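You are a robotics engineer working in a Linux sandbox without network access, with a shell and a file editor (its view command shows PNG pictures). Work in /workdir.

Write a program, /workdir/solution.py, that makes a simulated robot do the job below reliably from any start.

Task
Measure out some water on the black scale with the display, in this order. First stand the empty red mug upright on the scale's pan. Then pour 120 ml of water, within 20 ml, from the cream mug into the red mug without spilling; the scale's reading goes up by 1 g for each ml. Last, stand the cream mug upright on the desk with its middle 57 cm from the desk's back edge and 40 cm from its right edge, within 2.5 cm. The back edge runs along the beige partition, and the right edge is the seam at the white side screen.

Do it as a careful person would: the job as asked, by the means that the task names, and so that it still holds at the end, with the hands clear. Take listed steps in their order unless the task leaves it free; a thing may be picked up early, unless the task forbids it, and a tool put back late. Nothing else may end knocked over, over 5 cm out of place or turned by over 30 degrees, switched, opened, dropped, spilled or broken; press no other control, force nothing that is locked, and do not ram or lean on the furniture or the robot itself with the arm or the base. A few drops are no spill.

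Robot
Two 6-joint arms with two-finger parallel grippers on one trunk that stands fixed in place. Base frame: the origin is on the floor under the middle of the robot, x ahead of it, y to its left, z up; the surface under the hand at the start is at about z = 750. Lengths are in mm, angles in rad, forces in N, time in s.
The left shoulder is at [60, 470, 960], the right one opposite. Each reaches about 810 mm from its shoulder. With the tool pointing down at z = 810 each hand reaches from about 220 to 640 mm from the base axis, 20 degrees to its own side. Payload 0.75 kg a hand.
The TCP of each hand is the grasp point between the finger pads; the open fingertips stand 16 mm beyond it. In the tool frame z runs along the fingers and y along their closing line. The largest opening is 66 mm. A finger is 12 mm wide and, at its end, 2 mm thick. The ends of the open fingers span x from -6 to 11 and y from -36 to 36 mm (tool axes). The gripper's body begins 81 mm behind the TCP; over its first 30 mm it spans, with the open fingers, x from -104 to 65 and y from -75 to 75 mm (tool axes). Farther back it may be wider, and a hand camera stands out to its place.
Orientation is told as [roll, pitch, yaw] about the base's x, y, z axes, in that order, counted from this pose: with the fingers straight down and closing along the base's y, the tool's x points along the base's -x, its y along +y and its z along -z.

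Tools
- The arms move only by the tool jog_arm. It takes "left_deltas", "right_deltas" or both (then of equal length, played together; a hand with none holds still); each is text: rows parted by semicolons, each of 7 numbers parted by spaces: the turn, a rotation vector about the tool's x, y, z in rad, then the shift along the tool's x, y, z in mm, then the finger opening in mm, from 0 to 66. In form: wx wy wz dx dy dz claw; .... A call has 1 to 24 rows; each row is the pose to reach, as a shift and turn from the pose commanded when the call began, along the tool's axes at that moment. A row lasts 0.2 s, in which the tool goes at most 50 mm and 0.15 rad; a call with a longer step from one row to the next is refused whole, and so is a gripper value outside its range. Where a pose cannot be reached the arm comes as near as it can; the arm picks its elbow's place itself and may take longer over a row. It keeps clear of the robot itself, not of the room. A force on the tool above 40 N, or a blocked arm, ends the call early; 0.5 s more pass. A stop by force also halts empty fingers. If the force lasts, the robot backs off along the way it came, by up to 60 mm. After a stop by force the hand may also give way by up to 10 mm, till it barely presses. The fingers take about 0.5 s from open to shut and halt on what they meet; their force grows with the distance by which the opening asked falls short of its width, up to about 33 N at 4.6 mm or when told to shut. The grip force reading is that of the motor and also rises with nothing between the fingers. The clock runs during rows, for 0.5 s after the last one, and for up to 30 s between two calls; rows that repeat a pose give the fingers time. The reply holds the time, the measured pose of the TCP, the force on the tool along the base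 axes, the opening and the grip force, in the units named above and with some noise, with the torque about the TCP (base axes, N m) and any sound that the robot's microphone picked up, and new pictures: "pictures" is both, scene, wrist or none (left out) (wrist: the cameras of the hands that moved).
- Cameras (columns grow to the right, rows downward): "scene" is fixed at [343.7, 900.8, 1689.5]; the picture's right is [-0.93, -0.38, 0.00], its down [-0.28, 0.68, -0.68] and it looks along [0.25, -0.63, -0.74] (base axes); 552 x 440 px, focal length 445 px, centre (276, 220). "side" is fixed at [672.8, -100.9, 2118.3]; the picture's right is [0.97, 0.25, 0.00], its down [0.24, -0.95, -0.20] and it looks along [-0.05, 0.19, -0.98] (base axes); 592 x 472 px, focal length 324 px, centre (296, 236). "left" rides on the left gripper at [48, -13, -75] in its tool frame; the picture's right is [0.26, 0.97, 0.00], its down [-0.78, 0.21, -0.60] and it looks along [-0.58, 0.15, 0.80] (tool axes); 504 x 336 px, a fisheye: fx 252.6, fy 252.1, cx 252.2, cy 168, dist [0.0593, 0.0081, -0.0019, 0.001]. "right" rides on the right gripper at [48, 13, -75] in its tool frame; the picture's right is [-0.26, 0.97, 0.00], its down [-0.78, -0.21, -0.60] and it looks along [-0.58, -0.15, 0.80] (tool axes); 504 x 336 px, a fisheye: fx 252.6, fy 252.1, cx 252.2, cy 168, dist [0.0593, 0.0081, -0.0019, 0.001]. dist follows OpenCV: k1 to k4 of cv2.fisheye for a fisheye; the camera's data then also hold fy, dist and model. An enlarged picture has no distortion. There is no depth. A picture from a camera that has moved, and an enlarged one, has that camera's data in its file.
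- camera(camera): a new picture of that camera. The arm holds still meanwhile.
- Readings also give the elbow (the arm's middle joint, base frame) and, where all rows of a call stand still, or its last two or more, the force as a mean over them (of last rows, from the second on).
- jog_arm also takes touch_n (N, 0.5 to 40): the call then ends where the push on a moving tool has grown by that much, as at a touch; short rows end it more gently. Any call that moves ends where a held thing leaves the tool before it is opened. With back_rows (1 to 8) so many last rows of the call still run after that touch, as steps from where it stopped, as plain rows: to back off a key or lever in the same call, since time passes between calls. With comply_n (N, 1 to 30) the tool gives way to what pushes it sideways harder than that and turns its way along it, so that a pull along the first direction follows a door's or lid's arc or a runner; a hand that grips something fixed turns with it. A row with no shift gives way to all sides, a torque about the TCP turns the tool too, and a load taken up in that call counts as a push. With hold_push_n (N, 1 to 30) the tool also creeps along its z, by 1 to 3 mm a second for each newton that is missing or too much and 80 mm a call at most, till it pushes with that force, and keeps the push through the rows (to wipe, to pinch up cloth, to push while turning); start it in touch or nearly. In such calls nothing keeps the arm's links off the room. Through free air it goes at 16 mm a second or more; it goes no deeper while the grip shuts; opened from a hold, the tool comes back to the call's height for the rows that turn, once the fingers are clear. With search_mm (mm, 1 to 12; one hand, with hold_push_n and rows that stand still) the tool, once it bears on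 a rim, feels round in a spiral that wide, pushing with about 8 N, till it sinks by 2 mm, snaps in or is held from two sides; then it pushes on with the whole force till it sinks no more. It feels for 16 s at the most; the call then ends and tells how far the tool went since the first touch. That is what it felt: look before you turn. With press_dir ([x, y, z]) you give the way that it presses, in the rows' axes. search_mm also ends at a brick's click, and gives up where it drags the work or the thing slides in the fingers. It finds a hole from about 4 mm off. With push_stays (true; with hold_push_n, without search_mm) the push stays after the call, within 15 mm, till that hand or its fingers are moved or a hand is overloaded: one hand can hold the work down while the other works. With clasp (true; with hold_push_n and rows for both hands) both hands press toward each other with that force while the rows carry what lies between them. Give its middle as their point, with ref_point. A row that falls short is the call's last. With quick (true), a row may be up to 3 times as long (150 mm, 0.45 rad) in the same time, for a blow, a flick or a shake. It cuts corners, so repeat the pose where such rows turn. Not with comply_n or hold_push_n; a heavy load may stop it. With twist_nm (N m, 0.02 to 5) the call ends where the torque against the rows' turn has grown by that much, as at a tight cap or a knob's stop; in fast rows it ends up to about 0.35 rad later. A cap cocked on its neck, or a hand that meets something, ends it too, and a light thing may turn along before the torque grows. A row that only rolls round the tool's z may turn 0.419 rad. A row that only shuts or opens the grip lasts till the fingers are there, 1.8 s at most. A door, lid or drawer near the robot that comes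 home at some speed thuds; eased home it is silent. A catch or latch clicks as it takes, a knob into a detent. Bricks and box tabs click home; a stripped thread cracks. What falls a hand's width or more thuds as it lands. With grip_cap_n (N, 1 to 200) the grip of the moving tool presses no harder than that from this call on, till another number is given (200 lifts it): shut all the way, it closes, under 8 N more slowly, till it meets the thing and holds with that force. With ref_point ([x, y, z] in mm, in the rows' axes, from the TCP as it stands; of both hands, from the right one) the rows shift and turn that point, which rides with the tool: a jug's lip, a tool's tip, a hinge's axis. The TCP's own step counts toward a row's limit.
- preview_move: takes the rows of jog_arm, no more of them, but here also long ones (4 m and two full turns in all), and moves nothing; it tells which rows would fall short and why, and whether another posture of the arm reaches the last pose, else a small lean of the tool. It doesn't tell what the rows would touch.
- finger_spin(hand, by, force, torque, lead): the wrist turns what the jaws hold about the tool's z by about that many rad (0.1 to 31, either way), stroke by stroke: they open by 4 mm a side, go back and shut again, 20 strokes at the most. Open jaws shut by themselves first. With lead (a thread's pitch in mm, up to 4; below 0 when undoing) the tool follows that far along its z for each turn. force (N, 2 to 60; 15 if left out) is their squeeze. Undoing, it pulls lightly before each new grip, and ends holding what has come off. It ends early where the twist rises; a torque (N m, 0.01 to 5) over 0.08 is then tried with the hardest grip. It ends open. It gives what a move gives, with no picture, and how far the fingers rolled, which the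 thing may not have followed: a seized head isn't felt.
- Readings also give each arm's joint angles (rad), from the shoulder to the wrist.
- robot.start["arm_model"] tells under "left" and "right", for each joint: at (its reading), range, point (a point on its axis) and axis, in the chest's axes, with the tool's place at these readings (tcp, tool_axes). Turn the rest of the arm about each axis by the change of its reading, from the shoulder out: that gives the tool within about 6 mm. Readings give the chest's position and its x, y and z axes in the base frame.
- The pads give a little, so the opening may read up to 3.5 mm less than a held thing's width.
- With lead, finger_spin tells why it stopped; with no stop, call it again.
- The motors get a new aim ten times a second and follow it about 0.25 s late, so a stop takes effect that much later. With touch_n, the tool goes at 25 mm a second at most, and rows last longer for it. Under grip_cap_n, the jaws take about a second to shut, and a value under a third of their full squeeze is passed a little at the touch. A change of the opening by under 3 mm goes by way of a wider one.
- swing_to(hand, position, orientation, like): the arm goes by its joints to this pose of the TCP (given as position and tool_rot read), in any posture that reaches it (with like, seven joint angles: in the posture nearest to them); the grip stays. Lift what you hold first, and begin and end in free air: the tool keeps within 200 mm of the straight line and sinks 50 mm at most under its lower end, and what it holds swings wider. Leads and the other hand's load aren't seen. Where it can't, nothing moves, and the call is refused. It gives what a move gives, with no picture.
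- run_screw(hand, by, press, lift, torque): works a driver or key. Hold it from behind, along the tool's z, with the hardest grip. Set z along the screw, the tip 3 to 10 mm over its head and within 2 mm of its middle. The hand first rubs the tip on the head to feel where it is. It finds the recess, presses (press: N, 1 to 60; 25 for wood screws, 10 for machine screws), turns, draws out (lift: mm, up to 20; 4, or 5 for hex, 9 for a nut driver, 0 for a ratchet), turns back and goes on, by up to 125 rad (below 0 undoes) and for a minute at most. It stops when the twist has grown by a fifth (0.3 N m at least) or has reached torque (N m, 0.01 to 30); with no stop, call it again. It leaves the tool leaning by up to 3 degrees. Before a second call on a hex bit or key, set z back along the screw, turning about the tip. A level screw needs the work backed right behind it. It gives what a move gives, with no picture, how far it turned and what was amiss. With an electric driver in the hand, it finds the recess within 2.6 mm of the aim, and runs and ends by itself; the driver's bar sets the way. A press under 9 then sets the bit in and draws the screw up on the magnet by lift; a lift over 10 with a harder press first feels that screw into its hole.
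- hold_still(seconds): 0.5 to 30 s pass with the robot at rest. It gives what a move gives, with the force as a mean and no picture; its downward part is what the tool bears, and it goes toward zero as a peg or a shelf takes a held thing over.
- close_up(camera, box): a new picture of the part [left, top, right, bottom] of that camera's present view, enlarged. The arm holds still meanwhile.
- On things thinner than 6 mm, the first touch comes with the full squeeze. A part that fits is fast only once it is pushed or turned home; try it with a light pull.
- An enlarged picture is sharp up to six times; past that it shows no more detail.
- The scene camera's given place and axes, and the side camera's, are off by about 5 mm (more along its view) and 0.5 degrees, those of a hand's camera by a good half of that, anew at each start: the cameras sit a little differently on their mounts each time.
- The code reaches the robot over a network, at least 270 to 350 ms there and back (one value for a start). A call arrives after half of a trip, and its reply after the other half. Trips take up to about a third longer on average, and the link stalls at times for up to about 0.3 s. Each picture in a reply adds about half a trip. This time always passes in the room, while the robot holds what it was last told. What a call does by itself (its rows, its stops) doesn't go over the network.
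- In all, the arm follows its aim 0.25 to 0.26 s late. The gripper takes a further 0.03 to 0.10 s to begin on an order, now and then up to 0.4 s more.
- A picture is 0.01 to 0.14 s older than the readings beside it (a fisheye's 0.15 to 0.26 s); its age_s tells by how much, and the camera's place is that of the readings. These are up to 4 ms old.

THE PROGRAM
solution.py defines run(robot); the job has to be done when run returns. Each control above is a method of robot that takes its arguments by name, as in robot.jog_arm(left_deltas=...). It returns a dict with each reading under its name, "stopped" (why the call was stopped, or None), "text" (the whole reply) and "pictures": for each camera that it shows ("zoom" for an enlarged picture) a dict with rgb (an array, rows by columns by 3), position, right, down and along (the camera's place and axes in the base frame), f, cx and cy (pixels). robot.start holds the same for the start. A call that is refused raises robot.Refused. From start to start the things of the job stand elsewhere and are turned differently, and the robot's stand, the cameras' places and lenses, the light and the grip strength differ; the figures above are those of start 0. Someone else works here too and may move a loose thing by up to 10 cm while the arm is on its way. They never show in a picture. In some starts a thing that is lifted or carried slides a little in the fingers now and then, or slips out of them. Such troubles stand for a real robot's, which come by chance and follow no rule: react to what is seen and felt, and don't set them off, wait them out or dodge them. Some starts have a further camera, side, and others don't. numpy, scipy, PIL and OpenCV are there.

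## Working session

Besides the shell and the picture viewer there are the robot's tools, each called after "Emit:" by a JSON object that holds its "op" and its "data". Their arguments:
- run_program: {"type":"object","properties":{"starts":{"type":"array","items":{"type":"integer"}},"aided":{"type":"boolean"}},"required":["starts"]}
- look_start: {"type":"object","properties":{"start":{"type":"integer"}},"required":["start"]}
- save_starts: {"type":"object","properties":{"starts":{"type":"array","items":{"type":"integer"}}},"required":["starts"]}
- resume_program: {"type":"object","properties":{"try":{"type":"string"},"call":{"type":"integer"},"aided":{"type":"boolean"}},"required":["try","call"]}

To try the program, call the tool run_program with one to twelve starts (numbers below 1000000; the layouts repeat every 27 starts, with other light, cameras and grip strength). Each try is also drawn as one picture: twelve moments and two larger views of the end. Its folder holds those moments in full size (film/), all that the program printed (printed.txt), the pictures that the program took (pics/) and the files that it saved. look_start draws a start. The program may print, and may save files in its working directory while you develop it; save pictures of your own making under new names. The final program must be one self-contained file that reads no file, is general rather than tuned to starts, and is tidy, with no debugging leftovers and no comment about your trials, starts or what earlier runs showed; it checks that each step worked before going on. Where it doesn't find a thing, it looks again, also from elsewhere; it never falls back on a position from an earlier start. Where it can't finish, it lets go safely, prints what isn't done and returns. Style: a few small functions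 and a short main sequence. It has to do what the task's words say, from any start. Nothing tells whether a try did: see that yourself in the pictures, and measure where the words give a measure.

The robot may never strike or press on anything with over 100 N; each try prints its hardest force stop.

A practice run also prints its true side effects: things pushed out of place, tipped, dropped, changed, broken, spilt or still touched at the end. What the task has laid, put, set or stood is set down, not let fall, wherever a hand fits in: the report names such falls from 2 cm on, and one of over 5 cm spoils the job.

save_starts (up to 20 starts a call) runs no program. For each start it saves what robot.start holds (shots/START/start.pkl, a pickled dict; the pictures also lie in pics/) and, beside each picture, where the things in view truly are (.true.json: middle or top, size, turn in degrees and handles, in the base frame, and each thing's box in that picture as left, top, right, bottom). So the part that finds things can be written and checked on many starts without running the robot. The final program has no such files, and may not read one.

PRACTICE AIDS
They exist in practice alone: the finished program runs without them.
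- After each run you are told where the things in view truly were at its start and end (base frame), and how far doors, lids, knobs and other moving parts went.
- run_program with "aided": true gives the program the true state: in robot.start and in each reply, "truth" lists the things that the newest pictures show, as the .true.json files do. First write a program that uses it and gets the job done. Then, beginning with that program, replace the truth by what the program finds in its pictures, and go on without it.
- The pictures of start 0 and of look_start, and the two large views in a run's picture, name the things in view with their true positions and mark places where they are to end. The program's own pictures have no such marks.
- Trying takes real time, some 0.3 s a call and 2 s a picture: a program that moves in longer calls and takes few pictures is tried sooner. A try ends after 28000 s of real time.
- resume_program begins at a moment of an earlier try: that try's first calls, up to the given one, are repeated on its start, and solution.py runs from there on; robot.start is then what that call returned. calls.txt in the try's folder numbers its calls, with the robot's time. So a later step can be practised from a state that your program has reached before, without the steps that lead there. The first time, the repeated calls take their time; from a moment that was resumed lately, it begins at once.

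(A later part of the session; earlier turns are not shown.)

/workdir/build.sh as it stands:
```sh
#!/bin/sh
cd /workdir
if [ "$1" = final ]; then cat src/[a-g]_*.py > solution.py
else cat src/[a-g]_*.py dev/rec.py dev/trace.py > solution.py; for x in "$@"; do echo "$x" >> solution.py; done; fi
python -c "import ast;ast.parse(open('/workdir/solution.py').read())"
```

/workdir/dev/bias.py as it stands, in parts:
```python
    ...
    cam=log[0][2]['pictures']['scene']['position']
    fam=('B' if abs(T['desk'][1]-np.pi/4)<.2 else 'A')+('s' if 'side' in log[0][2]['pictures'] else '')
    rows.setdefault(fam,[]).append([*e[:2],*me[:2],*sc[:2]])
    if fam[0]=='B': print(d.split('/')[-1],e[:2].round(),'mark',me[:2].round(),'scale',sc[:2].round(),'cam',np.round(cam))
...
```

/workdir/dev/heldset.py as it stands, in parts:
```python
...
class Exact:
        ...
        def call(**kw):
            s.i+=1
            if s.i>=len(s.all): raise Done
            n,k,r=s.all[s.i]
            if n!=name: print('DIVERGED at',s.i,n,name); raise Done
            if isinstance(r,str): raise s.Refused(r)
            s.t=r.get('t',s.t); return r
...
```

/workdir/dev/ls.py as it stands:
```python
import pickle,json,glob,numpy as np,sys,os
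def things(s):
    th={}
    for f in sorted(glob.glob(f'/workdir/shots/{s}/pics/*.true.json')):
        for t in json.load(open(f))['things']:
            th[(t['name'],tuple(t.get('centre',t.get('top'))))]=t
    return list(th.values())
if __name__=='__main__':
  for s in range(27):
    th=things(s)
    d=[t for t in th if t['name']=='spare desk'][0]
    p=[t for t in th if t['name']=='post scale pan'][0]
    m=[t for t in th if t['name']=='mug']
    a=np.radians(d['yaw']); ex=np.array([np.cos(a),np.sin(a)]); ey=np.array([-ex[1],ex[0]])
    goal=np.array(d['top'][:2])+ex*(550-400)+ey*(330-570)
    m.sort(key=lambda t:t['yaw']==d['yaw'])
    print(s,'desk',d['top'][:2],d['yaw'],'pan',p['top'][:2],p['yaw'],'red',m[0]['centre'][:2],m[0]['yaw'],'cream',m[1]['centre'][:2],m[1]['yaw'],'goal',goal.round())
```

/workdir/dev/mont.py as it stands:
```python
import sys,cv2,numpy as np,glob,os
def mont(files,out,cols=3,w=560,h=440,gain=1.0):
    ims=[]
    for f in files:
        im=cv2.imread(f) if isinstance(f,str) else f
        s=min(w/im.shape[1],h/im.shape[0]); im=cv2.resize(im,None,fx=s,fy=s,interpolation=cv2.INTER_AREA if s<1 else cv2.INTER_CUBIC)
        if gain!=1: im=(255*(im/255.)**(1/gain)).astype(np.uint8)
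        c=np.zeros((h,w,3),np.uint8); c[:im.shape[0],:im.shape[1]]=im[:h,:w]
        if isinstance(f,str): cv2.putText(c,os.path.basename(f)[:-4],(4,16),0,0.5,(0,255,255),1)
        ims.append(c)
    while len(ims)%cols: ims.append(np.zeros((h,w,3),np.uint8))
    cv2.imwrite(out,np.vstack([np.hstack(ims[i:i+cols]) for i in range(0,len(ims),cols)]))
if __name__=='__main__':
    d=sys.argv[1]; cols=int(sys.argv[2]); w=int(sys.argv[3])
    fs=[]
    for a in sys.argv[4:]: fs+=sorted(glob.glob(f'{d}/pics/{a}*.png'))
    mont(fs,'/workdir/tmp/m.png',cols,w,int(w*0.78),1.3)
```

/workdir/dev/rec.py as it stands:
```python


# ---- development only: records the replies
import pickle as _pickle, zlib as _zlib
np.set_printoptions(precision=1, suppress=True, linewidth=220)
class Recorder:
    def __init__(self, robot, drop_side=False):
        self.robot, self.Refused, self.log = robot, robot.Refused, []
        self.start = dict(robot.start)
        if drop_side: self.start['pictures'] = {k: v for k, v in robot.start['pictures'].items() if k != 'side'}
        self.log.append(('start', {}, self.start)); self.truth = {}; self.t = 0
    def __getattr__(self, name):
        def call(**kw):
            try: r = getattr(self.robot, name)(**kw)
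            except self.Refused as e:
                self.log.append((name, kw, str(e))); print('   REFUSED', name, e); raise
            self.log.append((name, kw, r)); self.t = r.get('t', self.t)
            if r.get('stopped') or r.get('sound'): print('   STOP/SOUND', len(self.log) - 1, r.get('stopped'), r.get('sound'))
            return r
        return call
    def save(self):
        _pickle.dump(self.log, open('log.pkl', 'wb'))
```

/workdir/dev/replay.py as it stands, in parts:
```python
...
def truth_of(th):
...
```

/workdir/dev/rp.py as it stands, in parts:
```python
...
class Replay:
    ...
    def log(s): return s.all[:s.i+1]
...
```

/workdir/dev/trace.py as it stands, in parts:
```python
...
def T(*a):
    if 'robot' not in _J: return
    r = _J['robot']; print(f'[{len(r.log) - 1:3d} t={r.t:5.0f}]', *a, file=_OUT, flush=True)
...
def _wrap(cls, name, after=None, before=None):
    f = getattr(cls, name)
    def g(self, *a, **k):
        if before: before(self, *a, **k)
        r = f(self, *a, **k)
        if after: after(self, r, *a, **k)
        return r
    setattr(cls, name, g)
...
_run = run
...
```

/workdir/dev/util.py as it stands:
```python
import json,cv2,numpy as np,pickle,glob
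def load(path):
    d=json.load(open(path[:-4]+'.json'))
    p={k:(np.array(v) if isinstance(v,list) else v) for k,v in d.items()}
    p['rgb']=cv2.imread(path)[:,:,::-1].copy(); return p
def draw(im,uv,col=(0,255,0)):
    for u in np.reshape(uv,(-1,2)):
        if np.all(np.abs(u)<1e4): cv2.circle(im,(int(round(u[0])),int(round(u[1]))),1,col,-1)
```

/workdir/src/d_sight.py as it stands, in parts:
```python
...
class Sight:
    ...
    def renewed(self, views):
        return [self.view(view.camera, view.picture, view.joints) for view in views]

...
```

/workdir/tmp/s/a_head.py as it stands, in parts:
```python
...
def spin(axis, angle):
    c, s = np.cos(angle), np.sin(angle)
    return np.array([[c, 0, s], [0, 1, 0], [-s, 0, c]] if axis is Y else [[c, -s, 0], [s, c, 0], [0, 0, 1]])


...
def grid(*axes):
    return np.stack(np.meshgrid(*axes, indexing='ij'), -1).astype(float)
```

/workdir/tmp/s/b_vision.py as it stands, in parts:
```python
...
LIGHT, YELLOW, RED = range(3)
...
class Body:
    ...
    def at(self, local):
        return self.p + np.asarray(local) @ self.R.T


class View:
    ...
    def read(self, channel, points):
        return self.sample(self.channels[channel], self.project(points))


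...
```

```bash
cd /workdir/dev; sed -i "s/fam=('B' if abs(T\['desk'\]\[1\]-np.pi\/4)<.2 else 'A')/fam=('B' if s%27 in (0,1,2,9,16) else 'A')/; s/    rows.setdefault/    if norm(e[:2])>60: print('skip',d); continue\n    rows.setdefault/" bias.py; python bias.py 029 030 031 032 033 034 035; python -c "
from replay import *
for s in (0,1,4): T=truth_of(things(s)); print(T['desk'], T['desk'][0]+spin(Z,T['desk'][1])@[-570,400,0])"; grep -n "def truth_of" -A22 replay.py
```

```text
030_start9 [1. 7.] mark [3. 9.] scale [1. 6.] cam [ 464.  964. 1593.]
031_start54 [2. 7.] mark [ 5. 13.] scale [3. 7.] cam [ 294.  998. 1523.]
031_start55 [2. 8.] mark [ 3. 14.] scale [0. 8.] cam [ 454.  859. 1720.]
031_start56 [1. 6.] mark [ 5. 11.] scale [4. 5.] cam [ 209. -721. 1730.]
031_start63 [3. 2.] mark [5. 4.] scale [1. 2.] cam [ 248. 1084. 1935.]
031_start70 [-2.  9.] mark [-0. 11.] scale [0. 4.] cam [ 373.  948. 1619.]
skip /workdir/runs/031_start78
skip /workdir/runs/032_start81
032_start82 [18.  3.] mark [25.  4.] scale [5. 4.] cam [ 127. -896. 2029.]
032_start83 [10.  3.] mark [16.  6.] scale [8. 2.] cam [ 304.  933. 1590.]
032_start90 [ 3. 12.] mark [14. 10.] scale [11.  4.] cam [ 534.  726. 1873.]
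skip /workdir/runs/032_start97
033_start109 [3. 3.] mark [ 6. 13.] scale [4. 6.] cam [ 320.  990. 2052.]
033_start110 [6. 1.] mark [10.  9.] scale [6. 5.] cam [ 520.  729. 1886.]
033_start81 [7. 6.] mark [ 7. 13.] scale [2. 8.] cam [ 392.  811. 1804.]
skip /workdir/runs/033_start90
033_start97 [3. 6.] mark [ 6. 10.] scale [3. 4.] cam [ 406.  758. 1840.]
034_start108 [ 1. -0.] mark [ 3. 11.] scale [2. 8.] cam [ 449. -626. 1834.]
034_start110 [4. 9.] mark [11. 11.] scale [7. 6.] cam [ 520.  729. 1886.]
034_start124 [0. 6.] mark [11. 12.] scale [8. 8.] cam [ 176.  596. 1854.]
034_start135 [8. 2.] mark [ 6. 14.] scale [-1.  8.] cam [ 313. 1001. 1533.]
034_start90 [ 0. 11.] mark [14. 10.] scale [10.  4.] cam [ 534.  726. 1873.]
035_start117 [ 7. 11.] mark [18.  7.] scale [10. -0.] cam [ 226.  875. 1584.]
035_start144 [-2. 10.] mark [ 4. 13.] scale [4. 6.] cam [ 257.  789. 1710.]
035_start151 [10.  7.] mark [ 6. 17.] scale [ 1. 10.] cam [ 487.  855. 1774.]
035_start162 [9. 9.] mark [14. 14.] scale [7. 7.] cam [ 223. 1307. 1686.]
As 23 mean [1.1 2.5 5.  6.3 4.3 3.4] sd [2.  1.8 4.1 2.6 4.3 2.5] max 7.0
Bs 6 mean [ 1.   6.5  3.4 10.3  1.4  5.4] sd [1.4 2.4 1.8 3.1 1.4 2. ] max 9.0
A 10 mean [2.8 1.7 8.9 5.9 5.5 2.8] sd [3.4 2.9 4.8 3.9 3.  3. ] max 10.0
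B 16 mean [ 5.4  6.1 10.6 10.9  5.4  5.7] sd [4.9 3.8 5.8 3.3 3.4 2.5] max 18.0
(array([ 671.4, -672.1,  750. ]), -0.7853981633974483) [551.2  13.8 750. ]
(array([ 601.4, -742.1,  750. ]), -0.7853981633974483) [481.2 -56.2 750. ]
(array([1000., -250.,  750.]), 0.0) [430. 150. 750.]
22:def truth_of(th):
23-    d=[t for t in th if t['name']=='spare desk'][0]; p=[t for t in th if t['name']=='post scale pan'][0]
24-    m=sorted([t for t in th if t['name']=='mug'],key=lambda t:t['yaw']==d['yaw'])
25-    out={}
26-    for n,t in zip(('red','cream'),m):
27-        c=np.array(t['centre'])-19*heading(t['yaw']*DEG); c[2]=750; out[n]=(c,t['yaw']*DEG)
28-    a=(p['yaw']+90)*DEG; out['scale']=(np.array(p['top'])-18*heading(a),a)
29-    a=(d['yaw']+90)*DEG; out['desk']=(np.array(d['top'])+390*heading(a)+610*heading(a-np.pi/2),a)
30-    return out
31-def overlay(v,ths):
32-    im=v.picture['rgb'][:,:,::-1].copy()
33-    for t in ths:
34-        for c in t.curves(v.mount.p): draw(im,v.project(c[0]))
35-    return im
```

```bash
cd /workdir/dev; python - <<'E'
import glob,json
seen=set()
for f in glob.glob('/workdir/shots/4/pics/*.true.json')+glob.glob('/workdir/shots/31/pics/*.true.json'):
    d=json.load(open(f)); d=d if isinstance(d,list) else d.get('things',d)
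    for t in d:
        if any(w in t['name'] for w in ('desk','screen','partition','divider')) and t['name'] not in seen: seen.add(t['name']); print({k:v for k,v in t.items() if k!='box'})
E
cat > seam.py <<'E'
"""Rectified seam profile in each survey view, against the true edge"""
import sys
exec(open('/workdir/dev/rp.py').read().split("if __name__")[0])
def aft2(s,r,views):
    out=[]
    for v in s.renewed(views):
        pts=s.desk.at(grid(np.arange(-720,-520,1.),np.arange(-30,30,.5),[0])[:,:,0]); L=v.read(LIGHT,pts)
        if np.isfinite(L).mean()>.5 and np.nanmedian(L)>.5:
            pr=np.nanmedian(L,0); i=np.nanargmin(pr[30:90])+30; eye=(v.mount.p-s.desk.p)@s.desk.R
            print(v.camera,'eye',eye.round(),'min at',-30+i*.5,'depth',round(np.nanmedian(pr)-pr[i],2))
    raise Done
_wrap(Sight,'fit_desk',aft2)
robot=_J['robot']=Replay(run_dir+'/log.pkl')
try: _run(robot)
except Done: pass
E
for r in 035_start117 035_start151 035_start162 034_start110; do echo $r; python seam.py $r; done
```

```text
{'name': 'spare desk', 'top': [610.0, 360.0, 750.0], 'size': [1100.0, 660.0], 'yaw': -90.0}
035_start117
scene eye [-1434.   867.   832.] min at 1.0 depth 0.0
scene eye [-1434.   867.   832.] min at 4.5 depth 0.0
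035_start151
left eye [-908.  569.  330.] min at -1.0 depth 0.01
035_start162
left eye [-947.  515.  324.] min at 2.0 depth 0.02
right eye [-721.   18.  403.] min at -4.5 depth 0.18
034_start110
```

```bash
cd /workdir/dev; cat > seam.py <<'E'
"""Rectified seam in each survey view, against the fitted edge"""
import sys
exec(open('/workdir/dev/rp.py').read().split("if __name__")[0])
def aft2(s,r,views):
    out=[]
    for v in s.renewed(views):
        pts=s.desk.at(grid(np.arange(-440,-800,-1.),np.arange(40,-40,-.5),[0])[:,:,0]); L=v.read(LIGHT,pts)
        if np.nan_to_num(L[80:280]>.4).mean()>.3:
            eye=(v.mount.p-s.desk.p)@s.desk.R; im=cv2.cvtColor((np.nan_to_num(L)*200).clip(0,255).astype(np.uint8),cv2.COLOR_GRAY2BGR); im[::10,80]=(0,0,255)
            cv2.putText(im,v.camera+sys.argv[1][9:],(2,12),0,.4,(0,255,0)); cv2.putText(im,str(eye.round().astype(int)),(2,26),0,.4,(0,255,0)); out.append(im)
    cv2.imwrite('/workdir/tmp/seam_'+sys.argv[1]+'.png',np.hstack(out)); raise Done
_wrap(Sight,'fit_desk',aft2)
robot=_J['robot']=Replay(run_dir+'/log.pkl')
try: _run(robot)
except Done: pass
E
for r in 035_start117 035_start151 035_start162 034_start110 035_start136 035_start137; do python seam.py $r; done; python - <<'E'
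import cv2,glob,numpy as np
im=np.hstack([cv2.imread(f) for f in sorted(glob.glob('/workdir/tmp/seam_*.png'))]); n=im.shape[1]//160; h=(n+1)//2*160
im=np.pad(im,((0,0),(0,2*h-im.shape[1]),(0,0))); cv2.imwrite('/workdir/tmp/m.png',np.vstack([im[:,:h],im[:,h:]]))
E
```

```text
(no output)
```

View /workdir/tmp/m.png

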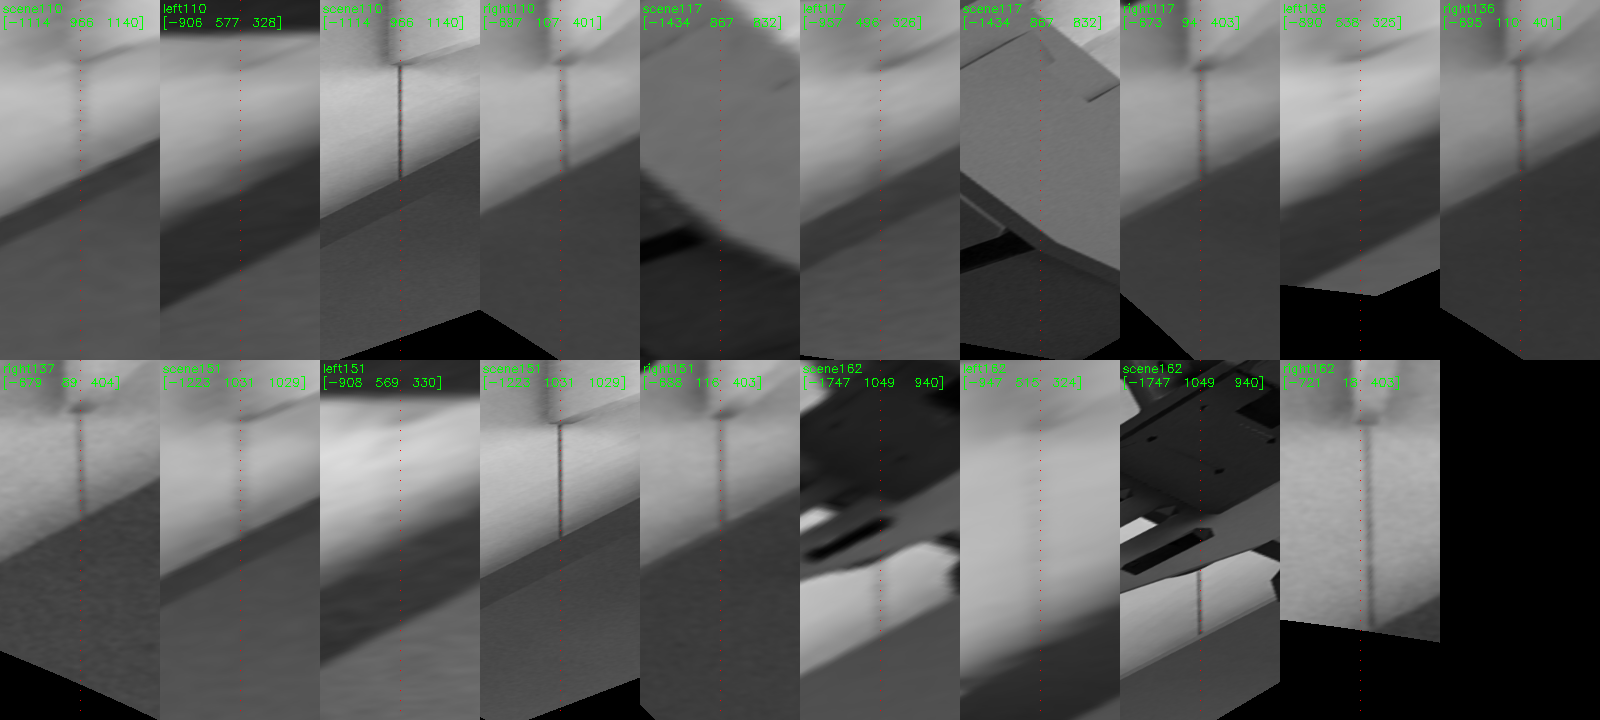

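```bash
cd /workdir; ./build.sh "DROP_SIDE=True"; cp -r src old/src12
```

```text
(no output)
```

Emit:
{"op": "run_program", "data": {"starts": [136,137,138,139,140,141,142,143,145,146,147,148], "aided": true}}

```text
start 136: the program ran to its end; ended at 1377 s after 788 calls; force stops 0; side effects: none; picture: runs/036_start136/film.png
truly, at the start (base frame, mm): mug middle [425.0, 11.0, 797.0], turned 39.0 degrees; post scale pan top [592.0, 73.0, 768.0], turned -135.0 degrees; mug middle [528.0, -158.0, 797.0], turned -135.0 degrees; spare desk top [757.0, -35.0, 750.0], turned -135.0 degrees; post scale tare button middle [479.0, 108.0, 769.0], slid to -0.0 (shut 0.0, open 2.0); eraser middle [346.0, -190.0, 756.0], turned -135.0 degrees; usb stick middle [297.0, -113.0, 754.0], turned -95.0 degrees; post scale middle [579.0, 86.0, 759.0], turned -135.0 degrees
truly, at the end (base frame, mm): mug middle [584.0, 100.0, 815.0], turned 61.0 degrees; post scale pan top [592.0, 73.0, 768.0], turned -135.0 degrees; mug middle [374.0, -34.0, 797.0], turned 101.0 degrees; spare desk top [757.0, -35.0, 750.0], turned -135.0 degrees; front left aerial middle [379.0, -656.0, 799.0], turned to 63.7 degrees (shut 0.0, open 75.0); router power plug middle [298.0, -689.0, 777.0], turned -144.0 degrees; sticky note middle [287.0, -760.0, 814.0], turned -133.0 degrees; left aerial middle [382.0, -755.0, 835.0], turned to -11.8 degrees (shut 0.0, open -75.0); network plug middle [216.0, -740.0, 779.0], turned -144.0 degrees; front right aerial middle [158.0, -789.0, 820.0], turned to -16.2 degrees (shut 0.0, open -75.0); wi-fi button middle [238.0, -796.0, 814.0], slid to -0.0 (shut 0.0, open 2.0); rear left aerial middle [414.0, -777.0, 824.0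], turned to -0.4 degrees (shut 0.0, open 75.0); pairing button middle [216.0, -813.0, 814.0], slid to -0.0 (shut 0.0, open 2.0)
truly, parts that move: post scale tare button slides from 0 (shut) to 2 (open) mm: -0 at the start, -0 to -0 on the way, -0 at the end; front left aerial turns from 0 (shut) to 75 (open) degrees: 63.7 at the start, 63.7 to 63.7 on the way, 63.7 at the end; left aerial turns from 0 (shut) to -75 (open) degrees: -11.8 at the start, -11.8 to -11.8 on the way, -11.8 at the end; wi-fi button slides from 0 (shut) to 2 (open) mm: -0 at the start, -0 to -0 on the way, -0 at the end; front right aerial turns from 0 (shut) to -75 (open) degrees: -16.2 at the start, -16.2 to -16.2 on the way, -16.2 at the end; rear left aerial turns from 0 (shut) to 75 (open) degrees: -0.4 at the start, -0.4 to -0.4 on the way, -0.4 at the end; pairing button slides from 0 (shut) to 2 (open) mm: -0 at the start, -0 to -0 on the way, -0 at the end
Trying again, since the cream mug is sliding out of the fingers.
Trying again, since the display cannot be read.
Trying again, since the display cannot be read.
Trying again, since the display cannot be read.
Trying again, since the display cannot be read.
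Trying again, since the display cannot be read.
Trying again, since the display cannot be read.
Giving up, since the red mug cannot be reached with this hold.
Done: standing the red mug on the scale.
Not done: pouring 120 ml (0 ml weighed).
Not done: standing the cream mug on its mark.

start 137: the program ran to its end; ended at 524 s after 278 calls; force stops 0; side effects: none; picture: runs/036_start137/film.png
truly, at the start (base frame, mm): mug middle [382.0, 31.0, 797.0], turned 73.0 degrees; post scale pan top [612.0, 53.0, 768.0], turned -135.0 degrees; mug middle [513.0, -187.0, 797.0], turned -135.0 degrees; spare desk top [757.0, -35.0, 750.0], turned -135.0 degrees; post scale tare button middle [499.0, 88.0, 769.0], slid to -0.0 (shut 0.0, open 2.0); usb stick middle [297.0, -113.0, 754.0], turned -95.0 degrees; eraser middle [366.0, -210.0, 756.0], turned -135.0 degrees; post scale middle [599.0, 66.0, 759.0], turned -135.0 degrees
truly, at the end (base frame, mm): mug middle [608.0, 76.0, 815.0], turned 37.0 degrees; post scale pan top [612.0, 53.0, 768.0], turned -135.0 degrees; mug middle [483.0, -59.0, 797.0], turned -77.0 degrees; spare desk top [757.0, -35.0, 750.0], turned -135.0 degrees; front left aerial middle [379.0, -656.0, 799.0], turned to 63.7 degrees (shut 0.0, open 75.0); router power plug middle [298.0, -689.0, 777.0], turned -144.0 degrees; sticky note middle [287.0, -760.0, 814.0], turned -133.0 degrees; network plug middle [216.0, -740.0, 779.0], turned -144.0 degrees; front right aerial middle [158.0, -789.0, 820.0], turned to -16.2 degrees (shut 0.0, open -75.0); wi-fi button middle [238.0, -796.0, 814.0], slid to -0.0 (shut 0.0, open 2.0); eraser middle [366.0, -210.0, 756.0], turned -135.0 degrees; pairing button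 middle [216.0, -813.0, 814.0], slid to -0.0 (shut 0.0, open 2.0)
truly, parts that move: post scale tare button slides from 0 (shut) to 2 (open) mm: -0 at the start, -0 to -0 on the way, -0 at the end; front left aerial turns from 0 (shut) to 75 (open) degrees: 63.7 at the start, 63.7 to 63.7 on the way, 63.7 at the end; left aerial turns from 0 (shut) to -75 (open) degrees: -11.8 at the start, -11.8 to -11.8 on the way, -11.8 at the end; front right aerial turns from 0 (shut) to -75 (open) degrees: -16.2 at the start, -16.2 to -16.2 on the way, -16.2 at the end; rear left aerial turns from 0 (shut) to 75 (open) degrees: -0.4 at the start, -0.4 to -0.4 on the way, -0.4 at the end; wi-fi button slides from 0 (shut) to 2 (open) mm: -0 at the start, -0 to -0 on the way, -0 at the end; pairing button slides from 0 (shut) to 2 (open) mm: -0 at the start, -0 to -0 on the way, -0 at the end
Done: standing the red mug on the scale.
Done: pouring 120 ml (127 ml weighed).
Done: standing the cream mug on its mark.

start 138: the program ran to its end; ended at 293 s after 158 calls; force stops 0; side effects: none; picture: runs/036_start138/film.png
truly, at the start (base frame, mm): mug middle [224.0, 181.0, 797.0], turned -139.0 degrees; post scale pan top [429.0, 370.0, 768.0], turned -90.0 degrees; mug middle [334.0, 101.0, 797.0], turned -90.0 degrees; spare desk top [510.0, 410.0, 750.0], turned -90.0 degrees; front right aerial middle [620.0, -547.0, 820.0], turned to -16.2 degrees (shut 0.0, open -75.0); network plug middle [626.0, -471.0, 779.0], turned -99.0 degrees; sticky note middle [690.0, -434.0, 814.0], turned -88.0 degrees; router power plug middle [648.0, -377.0, 777.0], turned -99.0 degrees; post scale tare button middle [325.0, 315.0, 769.0], slid to -0.0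 (shut 0.0, open 2.0); right aerial middle [708.0, -588.0, 824.0], turned to -5.1 degrees (shut 0.0, open -75.0); front left aerial middle [682.0, -296.0, 799.0], turned to 63.7 degrees (shut 0.0, open 75.0); post scale middle [411.0, 370.0, 759.0], turned -90.0 degrees; left aerial middle [753.0, -364.0, 835.0], turned to -11.8 degrees (shut 0.0, open -75.0); wireless router middle [742.0, -464.0, 782.0], turned -99.0 degrees; adapter lead plug middle [711.0, -627.0, 763.0], turned -149.0 degrees
truly, at the end (base frame, mm): mug middle [414.0, 364.0, 815.0], turned -178.0 degrees; post scale pan top [429.0, 370.0, 768.0], turned -90.0 degrees; mug middle [336.0, 193.0, 797.0], turned -73.0 degrees; spare desk top [510.0, 410.0, 750.0], turned -90.0 degrees; post scale tare button middle [325.0, 315.0, 769.0], slid to -0.0 (shut 0.0, open 2.0); post scale middle [411.0, 370.0, 759.0], turned -90.0 degrees; microfibre cloth middle [301.0, 729.0, 753.0], its own corners [[123.0, 883.0, 743.0], [148.0, 561.0, 754.0], [470.0, 581.0, 753.0], [444.0, 903.0, 755.0]], 100% lying open; lid middle [500.0, 810.0, 960.0], turned -90.0 degrees
truly, parts that move: front right aerial turns from 0 (shut) to -75 (open) degrees: -16.2 at the start, -16.2 to -16.2 on the way, -16.2 at the end; post scale tare button slides from 0 (shut) to 2 (open) mm: -0 at the start, -0 to -0 on the way, -0 at the end; right aerial turns from 0 (shut) to -75 (open) degrees: -5.1 at the start, -5.1 to -5.1 on the way, -5.1 at the end; front left aerial turns from 0 (shut) to 75 (open) degrees: 63.7 at the start, 63.7 to 63.7 on the way, 63.7 at the end; left aerial turns from 0 (shut) to -75 (open) degrees: -11.8 at the start, -11.8 to -11.8 on the way, -11.8 at the end
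Done: standing the red mug on the scale.
Done: pouring 120 ml (123 ml weighed).
Done: standing the cream mug on its mark.

start 139: the program ran to its end; ended at 326 s after 177 calls; force stops 0; side effects: none; picture: runs/036_start139/film.png
truly, at the start (base frame, mm): mug middle [327.0, 119.0, 797.0], turned -136.0 degrees; post scale pan top [537.0, 320.0, 768.0], turned -90.0 degrees; mug middle [480.0, 1.0, 797.0], turned -90.0 degrees; spare desk top [610.0, 360.0, 750.0], turned -90.0 degrees; usb stick middle [340.0, -20.0, 754.0], turned -50.0 degrees; eraser middle [549.0, -40.0, 756.0], turned -90.0 degrees; post scale tare button middle [433.0, 265.0, 769.0], slid to -0.0 (shut 0.0, open 2.0)
truly, at the end (base frame, mm): mug middle [557.0, 316.0, 815.0], turned 3.0 degrees; post scale pan top [537.0, 320.0, 768.0], turned -90.0 degrees; mug middle [446.0, 143.0, 797.0], turned -35.0 degrees; spare desk top [610.0, 360.0, 750.0], turned -90.0 degrees; microfibre cloth middle [401.0, 679.0, 753.0], its own corners [[223.0, 833.0, 743.0], [248.0, 511.0, 754.0], [570.0, 531.0, 753.0], [544.0, 853.0, 755.0]], 100% lying open; post scale tare button middle [433.0, 265.0, 769.0], slid to -0.0 (shut 0.0, open 2.0)
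truly, parts that move: post scale tare button slides from 0 (shut) to 2 (open) mm: -0 at the start, -0 to -0 on the way, -0 at the end
Done: standing the red mug on the scale.
Done: pouring 120 ml (121 ml weighed).
Done: standing the cream mug on its mark.

start 140: the program ran to its end; ended at 281 s after 155 calls; force stops 0; side effects: none; picture: runs/036_start140/film.png
truly, at the start (base frame, mm): mug middle [296.0, 177.0, 797.0], turned 122.0 degrees; post scale pan top [398.0, 390.0, 768.0], turned -90.0 degrees; mug middle [344.0, 32.0, 797.0], turned -90.0 degrees; spare desk top [510.0, 360.0, 750.0], turned -90.0 degrees; front right aerial middle [620.0, -597.0, 820.0], turned to -16.2 degrees (shut 0.0, open -75.0); network plug middle [626.0, -521.0, 779.0], turned -99.0 degrees; router power plug middle [648.0, -427.0, 777.0], turned -99.0 degrees; sticky note middle [690.0, -484.0, 814.0], turned -88.0 degrees; front left aerial middle [682.0, -346.0, 799.0], turned to 63.7 degrees (shut 0.0, open 75.0); post scale tare button middle [294.0, 335.0, 769.0], slid to -0.0 (shut 0.0, open 2.0); right aerial middle [708.0, -638.0, 824.0], turned to -5.1 degrees (shut 0.0, open -75.0); left aerial middle [753.0, -414.0, 835.0], turned to -11.8 degrees (shut 0.0, open -75.0); post scale middle [380.0, 390.0, 759.0], turned -90.0 degrees; wireless router middle [742.0, -514.0, 782.0], turned -99.0 degrees
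truly, at the end (base frame, mm): mug middle [382.0, 394.0, 815.0], turned 165.0 degrees; post scale pan top [398.0, 390.0, 768.0], turned -90.0 degrees; mug middle [339.0, 141.0, 797.0], turned -53.0 degrees; spare desk top [510.0, 360.0, 750.0], turned -90.0 degrees; post scale tare button middle [294.0, 335.0, 769.0], slid to -0.0 (shut 0.0, open 2.0); post scale middle [380.0, 390.0, 759.0], turned -90.0 degrees; lid middle [500.0, 760.0, 960.0], turned -90.0 degrees; microfibre cloth middle [301.0, 679.0, 753.0], its own corners [[123.0, 833.0, 743.0], [148.0, 511.0, 754.0], [470.0, 531.0, 753.0], [444.0, 853.0, 755.0]], 100% lying open
truly, parts that move: front right aerial turns from 0 (shut) to -75 (open) degrees: -16.2 at the start, -16.2 to -16.2 on the way, -16.2 at the end; front left aerial turns from 0 (shut) to 75 (open) degrees: 63.7 at the start, 63.7 to 63.7 on the way, 63.7 at the end; post scale tare button slides from 0 (shut) to 2 (open) mm: -0 at the start, -0 to -0 on the way, -0 at the end; right aerial turns from 0 (shut) to -75 (open) degrees: -5.1 at the start, -5.1 to -5.1 on the way, -5.1 at the end; left aerial turns from 0 (shut) to -75 (open) degrees: -11.8 at the start, -11.8 to -11.8 on the way, -11.8 at the end
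Done: standing the red mug on the scale.
Done: pouring 120 ml (123 ml weighed).
Done: standing the cream mug on its mark.

start 141: the program ran to its end; ended at 273 s after 145 calls; force stops 0; side effects: none; picture: runs/036_start141/film.png
truly, at the start (base frame, mm): mug middle [337.0, 93.0, 797.0], turned 85.0 degrees; post scale pan top [415.0, 320.0, 768.0], turned -90.0 degrees; mug middle [493.0, 11.0, 797.0], turned -90.0 degrees; spare desk top [560.0, 360.0, 750.0], turned -90.0 degrees; usb stick middle [290.0, -20.0, 754.0], turned -50.0 degrees; eraser middle [427.0, -40.0, 756.0], turned -90.0 degrees; post scale tare button middle [311.0, 265.0, 769.0], slid to -0.0 (shut 0.0, open 2.0); post scale middle [397.0, 320.0, 759.0], turned -90.0 degrees
truly, at the end (base frame, mm): mug middle [408.0, 334.0, 815.0], turned 123.0 degrees; post scale pan top [415.0, 320.0, 768.0], turned -90.0 degrees; mug middle [389.0, 144.0, 797.0], turned -35.0 degrees; spare desk top [560.0, 360.0, 750.0], turned -90.0 degrees; post scale tare button middle [311.0, 265.0, 769.0], slid to -0.0 (shut 0.0, open 2.0); post scale middle [397.0, 320.0, 759.0], turned -90.0 degrees; microfibre cloth middle [351.0, 679.0, 753.0], its own corners [[173.0, 833.0, 743.0], [198.0, 511.0, 754.0], [520.0, 531.0, 753.0], [494.0, 853.0, 755.0]], 100% lying open; lid middle [550.0, 760.0, 960.0], turned -90.0 degrees
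truly, parts that move: post scale tare button slides from 0 (shut) to 2 (open) mm: -0 at the start, -0 to -0 on the way, -0 at the end; front left aerial turns from 0 (shut) to 75 (open) degrees: 63.7 at the start, 63.7 to 63.7 on the way, 63.7 at the end
Done: standing the red mug on the scale.
Done: pouring 120 ml (117 ml weighed).
Done: standing the cream mug on its mark.

start 142: the program ran to its end; ended at 343 s after 182 calls; force stops 0; side effects: none; picture: runs/036_start142/film.png
truly, at the start (base frame, mm): mug middle [344.0, 138.0, 797.0], turned -143.0 degrees; post scale pan top [367.0, 320.0, 768.0], turned -90.0 degrees; mug middle [482.0, 38.0, 797.0], turned -90.0 degrees; spare desk top [510.0, 360.0, 750.0], turned -90.0 degrees; usb stick middle [240.0, -20.0, 754.0], turned -50.0 degrees; eraser middle [379.0, -40.0, 756.0], turned -90.0 degrees; post scale middle [349.0, 320.0, 759.0], turned -90.0 degrees; post scale tare button middle [263.0, 265.0, 769.0], slid to -0.0 (shut 0.0, open 2.0)
truly, at the end (base frame, mm): mug middle [350.0, 319.0, 815.0], turned 176.0 degrees; post scale pan top [367.0, 320.0, 768.0], turned -90.0 degrees; mug middle [340.0, 143.0, 797.0], turned -47.0 degrees; spare desk top [510.0, 360.0, 750.0], turned -90.0 degrees; post scale middle [349.0, 320.0, 759.0], turned -90.0 degrees; post scale tare button middle [263.0, 265.0, 769.0], slid to -0.0 (shut 0.0, open 2.0); microfibre cloth middle [301.0, 679.0, 753.0], its own corners [[124.0, 833.0, 743.0], [148.0, 511.0, 754.0], [470.0, 531.0, 753.0], [444.0, 853.0, 755.0]], 100% lying open; lid middle [500.0, 760.0, 960.0], turned -90.0 degrees
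truly, parts that move: post scale tare button slides from 0 (shut) to 2 (open) mm: -0 at the start, -0 to -0 on the way, -0 at the end; front left aerial turns from 0 (shut) to 75 (open) degrees: 63.7 at the start, 63.7 to 63.7 on the way, 63.7 at the end
Trying again, since the red mug is sliding out of the fingers.
Done: standing the red mug on the scale.
Done: pouring 120 ml (118 ml weighed).
Done: standing the cream mug on its mark.

start 143: the program ran to its end; ended at 296 s after 158 calls; force stops 0; side effects: none; picture: runs/036_start143/film.png
truly, at the start (base frame, mm): mug middle [268.0, 150.0, 797.0], turned 103.0 degrees; post scale pan top [372.0, 320.0, 768.0], turned -90.0 degrees; mug middle [451.0, 67.0, 797.0], turned -90.0 degrees; spare desk top [560.0, 360.0, 750.0], turned -90.0 degrees; usb stick middle [290.0, -20.0, 754.0], turned -50.0 degrees; eraser middle [384.0, -40.0, 756.0], turned -90.0 degrees; post scale tare button middle [268.0, 265.0, 769.0], slid to -0.0 (shut 0.0, open 2.0); post scale middle [354.0, 320.0, 759.0], turned -90.0 degrees
truly, at the end (base frame, mm): mug middle [364.0, 333.0, 815.0], turned 126.0 degrees; post scale pan top [372.0, 320.0, 768.0], turned -90.0 degrees; mug middle [388.0, 142.0, 797.0], turned -54.0 degrees; spare desk top [560.0, 360.0, 750.0], turned -90.0 degrees; post scale middle [354.0, 320.0, 759.0], turned -90.0 degrees; post scale tare button middle [268.0, 265.0, 769.0], slid to -0.0 (shut 0.0, open 2.0); microfibre cloth middle [351.0, 679.0, 753.0], its own corners [[174.0, 833.0, 743.0], [198.0, 511.0, 754.0], [520.0, 531.0, 753.0], [494.0, 853.0, 755.0]], 100% lying open; lid middle [550.0, 760.0, 960.0], turned -90.0 degrees
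truly, parts that move: post scale tare button slides from 0 (shut) to 2 (open) mm: -0 at the start, -0 to -0 on the way, -0 at the end
Done: standing the red mug on the scale.
Done: pouring 120 ml (128 ml weighed).
Done: standing the cream mug on its mark.

start 145: the program ran to its end; ended at 267 s after 143 calls; force stops 0; side effects: none; picture: runs/036_start145/film.png
truly, at the start (base frame, mm): mug middle [284.0, 124.0, 797.0], turned 114.0 degrees; post scale pan top [451.0, 320.0, 768.0], turned -90.0 degrees; mug middle [472.0, 69.0, 797.0], turned -90.0 degrees; spare desk top [510.0, 360.0, 750.0], turned -90.0 degrees; front right aerial middle [620.0, -597.0, 820.0], turned to -16.2 degrees (shut 0.0, open -75.0); network plug middle [626.0, -521.0, 779.0], turned -99.0 degrees; router power plug middle [648.0, -427.0, 777.0], turned -99.0 degrees; sticky note middle [690.0, -484.0, 814.0], turned -88.0 degrees; front left aerial middle [682.0, -346.0, 799.0], turned to 63.7 degrees (shut 0.0, open 75.0); post scale tare button middle [347.0, 265.0, 769.0], slid to -0.0 (shut 0.0, open 2.0); right aerial middle [708.0, -638.0, 824.0], turned to -5.1 degrees (shut 0.0, open -75.0); left aerial middle [753.0, -414.0, 835.0], turned to -11.8 degrees (shut 0.0, open -75.0); post scale middle [433.0, 320.0, 759.0], turned -90.0 degrees; wireless router middle [742.0, -514.0, 782.0], turned -99.0 degrees
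truly, at the end (base frame, mm): mug middle [435.0, 324.0, 815.0], turned 159.0 degrees; post scale pan top [451.0, 320.0, 768.0], turned -90.0 degrees; mug middle [337.0, 140.0, 797.0], turned -59.0 degrees; spare desk top [510.0, 360.0, 750.0], turned -90.0 degrees; post scale tare button middle [347.0, 265.0, 769.0], slid to -0.0 (shut 0.0, open 2.0); lid middle [500.0, 760.0, 960.0], turned -90.0 degrees; microfibre cloth middle [301.0, 679.0, 753.0], its own corners [[123.0, 833.0, 743.0], [148.0, 511.0, 754.0], [470.0, 531.0, 753.0], [444.0, 853.0, 755.0]], 100% lying open; post scale middle [433.0, 320.0, 759.0], turned -90.0 degrees
truly, parts that move: front right aerial turns from 0 (shut) to -75 (open) degrees: -16.2 at the start, -16.2 to -16.2 on the way, -16.2 at the end; front left aerial turns from 0 (shut) to 75 (open) degrees: 63.7 at the start, 63.7 to 63.7 on the way, 63.7 at the end; post scale tare button slides from 0 (shut) to 2 (open) mm: -0 at the start, -0 to -0 on the way, -0 at the end; right aerial turns from 0 (shut) to -75 (open) degrees: -5.1 at the start, -5.1 to -5.1 on the way, -5.1 at the end; left aerial turns from 0 (shut) to -75 (open) degrees: -11.8 at the start, -11.8 to -11.8 on the way, -11.8 at the end
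Done: standing the red mug on the scale.
Done: pouring 120 ml (120 ml weighed).
Done: standing the cream mug on its mark.

start 146: the program ran to its end; ended at 261 s after 137 calls; force stops 0; side effects: none; picture: runs/036_start146/film.png
truly, at the start (base frame, mm): mug middle [215.0, 95.0, 797.0], turned 126.0 degrees; post scale pan top [453.0, 320.0, 768.0], turned -90.0 degrees; mug middle [374.0, 57.0, 797.0], turned -90.0 degrees; spare desk top [510.0, 360.0, 750.0], turned -90.0 degrees; post scale tare button middle [349.0, 265.0, 769.0], slid to -0.0 (shut 0.0, open 2.0); post scale middle [435.0, 320.0, 759.0], turned -90.0 degrees; front right aerial middle [620.0, -597.0, 820.0], turned to -16.2 degrees (shut 0.0, open -75.0); network plug middle [626.0, -521.0, 779.0], turned -99.0 degrees; sticky note middle [690.0, -484.0, 814.0], turned -88.0 degrees; router power plug middle [648.0, -427.0, 777.0], turned -99.0 degrees; front left aerial middle [682.0, -346.0, 799.0], turned to 63.7 degrees (shut 0.0, open 75.0)
truly, at the end (base frame, mm): mug middle [439.0, 325.0, 815.0], turned 155.0 degrees; post scale pan top [453.0, 320.0, 768.0], turned -90.0 degrees; mug middle [342.0, 142.0, 797.0], turned -57.0 degrees; spare desk top [510.0, 360.0, 750.0], turned -90.0 degrees; post scale tare button middle [349.0, 265.0, 769.0], slid to -0.0 (shut 0.0, open 2.0); microfibre cloth middle [301.0, 679.0, 753.0], its own corners [[123.0, 833.0, 743.0], [148.0, 511.0, 754.0], [470.0, 531.0, 753.0], [444.0, 853.0, 755.0]], 100% lying open; lid middle [500.0, 760.0, 960.0], turned -90.0 degrees; post scale middle [435.0, 320.0, 759.0], turned -90.0 degrees
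truly, parts that move: post scale tare button slides from 0 (shut) to 2 (open) mm: -0 at the start, -0 to -0 on the way, -0 at the end; front right aerial turns from 0 (shut) to -75 (open) degrees: -16.2 at the start, -16.2 to -16.2 on the way, -16.2 at the end; front left aerial turns from 0 (shut) to 75 (open) degrees: 63.7 at the start, 63.7 to 63.7 on the way, 63.7 at the end
Done: standing the red mug on the scale.
Done: pouring 120 ml (109 ml weighed).
Done: standing the cream mug on its mark.

start 147: the program ran to its end; ended at 553 s after 272 calls; force stops 0; side effects: none; picture: runs/036_start147/film.png
truly, at the start (base frame, mm): mug middle [310.0, 188.0, 797.0], turned 78.0 degrees; post scale pan top [547.0, 320.0, 768.0], turned -90.0 degrees; mug middle [484.0, -30.0, 797.0], turned -90.0 degrees; spare desk top [610.0, 360.0, 750.0], turned -90.0 degrees; usb stick middle [340.0, -20.0, 754.0], turned -50.0 degrees; eraser middle [559.0, -40.0, 756.0], turned -90.0 degrees; post scale tare button middle [443.0, 265.0, 769.0], slid to -0.0 (shut 0.0, open 2.0)
truly, at the end (base frame, mm): mug middle [557.0, 331.0, 815.0], turned 61.0 degrees; post scale pan top [547.0, 320.0, 768.0], turned -90.0 degrees; mug middle [433.0, 141.0, 797.0], turned -67.0 degrees; spare desk top [610.0, 360.0, 750.0], turned -90.0 degrees; microfibre cloth middle [401.0, 679.0, 753.0], its own corners [[223.0, 833.0, 743.0], [248.0, 511.0, 754.0], [570.0, 531.0, 753.0], [544.0, 853.0, 755.0]], 100% lying open; post scale tare button middle [443.0, 265.0, 769.0], slid to -0.0 (shut 0.0, open 2.0)
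truly, parts that move: post scale tare button slides from 0 (shut) to 2 (open) mm: -0 at the start, -0 to -0 on the way, -0 at the end; front left aerial turns from 0 (shut) to 75 (open) degrees: 63.7 at the start, 63.7 to 63.7 on the way, 63.7 at the end
Trying again, since the cream mug is sliding out of the fingers.
Trying again, since the cream mug is sliding out of the fingers.
Done: standing the red mug on the scale.
Done: pouring 120 ml (111 ml weighed).
Done: standing the cream mug on its mark.

start 148: the program ran to its end; ended at 348 s after 182 calls; force stops 0; side effects: none; picture: runs/036_start148/film.png
truly, at the start (base frame, mm): mug middle [288.0, 122.0, 797.0], turned -93.0 degrees; post scale pan top [395.0, 320.0, 768.0], turned -90.0 degrees; mug middle [484.0, 94.0, 797.0], turned -90.0 degrees; spare desk top [560.0, 360.0, 750.0], turned -90.0 degrees; usb stick middle [290.0, -20.0, 754.0], turned -50.0 degrees; eraser middle [407.0, -40.0, 756.0], turned -90.0 degrees; post scale tare button middle [291.0, 265.0, 769.0], slid to -0.0 (shut 0.0, open 2.0); post scale middle [377.0, 320.0, 759.0], turned -90.0 degrees
truly, at the end (base frame, mm): mug middle [416.0, 319.0, 815.0], turned 6.0 degrees; post scale pan top [395.0, 320.0, 768.0], turned -90.0 degrees; mug middle [384.0, 147.0, 797.0], turned -54.0 degrees; spare desk top [560.0, 360.0, 750.0], turned -90.0 degrees; post scale tare button middle [291.0, 265.0, 769.0], slid to -0.0 (shut 0.0, open 2.0); post scale middle [377.0, 320.0, 759.0], turned -90.0 degrees; microfibre cloth middle [351.0, 679.0, 753.0], its own corners [[174.0, 833.0, 743.0], [198.0, 511.0, 754.0], [520.0, 531.0, 753.0], [494.0, 853.0, 755.0]], 100% lying open; lid middle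 [550.0, 760.0, 960.0], turned -90.0 degrees
truly, parts that move: post scale tare button slides from 0 (shut) to 2 (open) mm: -0 at the start, -0 to -0 on the way, -0 at the end
   STOP/SOUND 52 stopped in row 6 (left hand): the held thing left the tool; the commanded pose is now the measured one None
   STOP/SOUND 53 stopped (left hand): the held thing left the tool; the commanded pose is now the measured one None
Trying again, since the left arm did not get there (stopped in row 6 (left hand): the held thing left the tool; the commanded pose is now the measured one).
Done: standing the red mug on the scale.
Done: pouring 120 ml (126 ml weighed).
Done: standing the cream mug on its mark.
```

```bash
cd /workdir/dev; python sum.py 036 | cut -c1-260 | grep -v start136; grep -n "display\|TAKE\|!!!\|WEIGH" ../runs/036_start136/trace.txt | sed -n 1,34p | cut -c1-130
```

```text
036_start137 seam1.9 seam2.8 Rl45 Cr15 Cl45 300 B67.0/66.6 402 B69.7/69.6 427 t=  524] goal [-0.  6.] (bbox 3, axis 16)
036_start138 seam13.8 Rl0 Cl0 300 B67.0/66.9 407 B69.2/69.2 423 t=  292] goal [3. 2.] (bbox 9, axis 11)
036_start139 seam5.6 Rl15 Cl38 300 B67.0/67.0 407 B69.2/68.3 421 t=  325] goal [ 8. -2.] (bbox 17, axis 4)
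036_start140 seam4.0 Rl0 Cl0 300 B67.0/67.0 407 B69.2/69.2 423 t=  280] goal [ 3. -1.] (bbox 13, axis 7)
036_start141 seam10.7 Rl0 Cl38 300 B67.0/67.0 417 t=  272] goal [ 1. -1.] (bbox 11, axis 8)
036_start142 seam5.6 Rl0 [ 51 !!! Mishap the red mug is sliding out of the fingers Rl0 Cl30 300 B67.0/67.0 405 B69.6/68.7 418 t=  342] goal [ 4. -0.] (bbox 12, axis 8)
036_start143 seam9.6 Rl0 Cl15 300 B67.0/66.7 406 B69.1/69.1 428 t=  294] goal [ 2. -0.] (bbox 11, axis 8)
036_start145 seam5.8 Rl0 Cl15 300 B67.0/67.0 420 t=  266] goal [ 2. -2.] (bbox 12, axis 7)
036_start146 seam10.8 Rl0 Cl0 300 B67.0/66.9 409 t=  260] goal [ 7. -0.] (bbox 14, axis 8)
036_start147 seam6.3 Rl15 Cl45 [ 96 !!! Mishap the cream mug is sliding out of the fingers Cl45 [137 !!! Mishap the cream mug is sliding out of the fingers Cr38 Cl15 300 B67.0/66.8 411 t=  551] goal [-1. -0.] (bbox 9, axis 10)
036_start148 seam8.0 Rl0 [ 53 !!! Mishap the left arm did not get there (stopped in row 6 (left hand): the held thing le Rl0 Cl15 300 B67.0/67.0 405 B69.6/69.6 426 t=  347] goal [-2.  5.] (bbox 5, axis 14)
23:[ 56 t=  114] TAKE red left [379.8  -2.3 823. ] lean 38 facing -90 grip-handle 153
38:[100 t=  204] TAKE cream right [ 525.6 -109.6  823.2] lean 30 facing 45 grip-handle -101
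50:[132 t=  265] TAKE cream left [350.4 -31.7 822.9] lean 45 facing -105 grip-handle -95
54:[139 t=  277] !!! Mishap the cream mug is sliding out of the fingers
60:[160 t=  321] TAKE cream left [348.3 -39.2 822.8] lean 45 facing -95 grip-handle -85
66:[179 t=  357] display right (447, np.float32(0.38202468))
67:[180 t=  357] display scene (448, np.float32(0.35555786))
69:[187 t=  367] display right (791, np.float32(0.3498675))
70:[188 t=  367] display scene (754, np.float32(0.24189427))
72:[195 t=  378] display right (486, np.float32(0.4090119))
73:[196 t=  378] display scene (227, np.float32(0.07179778))
75:[204 t=  391] display right (91, np.float32(0.30662075))
76:[205 t=  391] display scene (177, np.float32(0.26404664))
77:[208 t=  396] display right (91, np.float32(0.34677944))
78:[209 t=  396] display scene (177, np.float32(0.23717456))
79:[212 t=  400] display right (91, np.float32(0.31085312))
80:[213 t=  400] display scene (177, np.float32(0.22979912))
81:[216 t=  404] display right (91, np.float32(0.3079875))
82:[217 t=  404] display scene (177, np.float32(0.26077864))
83:[220 t=  408] display right (91, np.float32(0.30699134))
84:[221 t=  408] display scene (177, np.float32(0.2678764))
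85:[224 t=  412] display right (91, np.float32(0.34196535))
86:[225 t=  412] display scene (177, np.float32(0.23075998))
87:[228 t=  416] display right (91, np.float32(0.30941612))
88:[229 t=  416] display scene (177, np.float32(0.23677643))
89:[229 t=  416] !!! Mishap the display cannot be read
96:[255 t=  477] TAKE cream left [347.  -42.7 822.8] lean 45 facing -95 grip-handle -85
102:[274 t=  513] display right (744, np.float32(0.31274584))
103:[275 t=  513] display scene (777, np.float32(0.30459824))
105:[282 t=  523] display right (777, np.float32(0.36004928))
106:[283 t=  523] display scene (777, np.float32(0.29427654))
108:[291 t=  536] display right (91, np.float32(0.3126966))
109:[292 t=  536] display scene (777, np.float32(0.3842239))
111:[300 t=  550] display right (47, np.float32(0.43502522))
```

```bash
cd /workdir/dev; cat > pix.py <<'E'
"""Montage of the pictures of some calls: python pix.py RUN call..."""
import sys,pickle,os; from mont import mont
log=pickle.load(open(f'/workdir/runs/{sys.argv[1]}/log.pkl','rb'))
ims=[p['rgb'][:,:,::-1].copy() for i in sys.argv[2:] for p in log[int(i)][2].get('pictures',{}).values()]
W=int(os.environ.get('W',400)); mont(ims,'/workdir/tmp/m.png',int(os.environ.get('COLS',4)),W,int(W*.72),1.3)
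E
python pix.py 036_start136 173 175 179 180 184 187 192 195 201 204 205 196; sed -n 63,75p ../runs/036_start136/trace.txt | cut -c1-200
```

```text
[167 t=  333] look sc le | scale sc [6 5 0]| red mug sc [7 9 0] h4| cream mug scle [17  2 -2] h34 tilt 11.8/12 hold r37 bite9 lean33 roll-0 gap 6.3 raw 6 | play l [-0.1  0.3 -0.1  0.2 -0.1  0.2]
[167 t=  333] route [[378, -54, 787], [438, 46, 787], [438, 46, 787]]
[175 t=  349] look sc le ri | scale lesc [7 5 0]| red mug scri [9 8 0] h-1| cream mug scleri [15 13 -1] h34 tilt 1.5/1 hold r36 bite7 lean34 roll0 gap 6.3 raw 5 | play l [-0.1  0.3 -0.2  0.1 -0.  -0.1
[179 t=  357] display right (447, np.float32(0.38202468))
[180 t=  357] display scene (448, np.float32(0.35555786))
[184 t=  363] look sc ri | scale scri [-6 -8  0]| red mug scri [9 8 0] h-1| cream mug ri [15 13  0] h34 tilt 1.1/1 hold r36 bite8 lean35 roll0 gap 6.3 raw 7 | play r [-0.   0.   0.1 -0.3  0.2  0. ]
[187 t=  367] display right (791, np.float32(0.3498675))
[188 t=  367] display scene (754, np.float32(0.24189427))
[192 t=  374] look sc ri | scale  [-6 -8  0]| red mug scri [9 8 0] h-1| cream mug scri [15 14  0] h34 tilt 0.9/1 hold r36 bite8 lean35 roll1 gap 6.3 raw 7 | play r [ 0.  -0.  -0.   0.1  0.1 -0. ]
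[195 t=  378] display right (486, np.float32(0.4090119))
[196 t=  378] display scene (227, np.float32(0.07179778))
[201 t=  387] look sc ri | scale ri [-11 -11   0]| red mug scri [9 8 1] h-1| cream mug scri [14 13  0] h34 tilt 0.8/1 hold r36 bite10 lean34 roll1 gap 6.3 raw 8 | play r [-0.   0.   0.1 -0.1  0.1  0.1
[204 t=  391] display right (91, np.float32(0.30662075))
```

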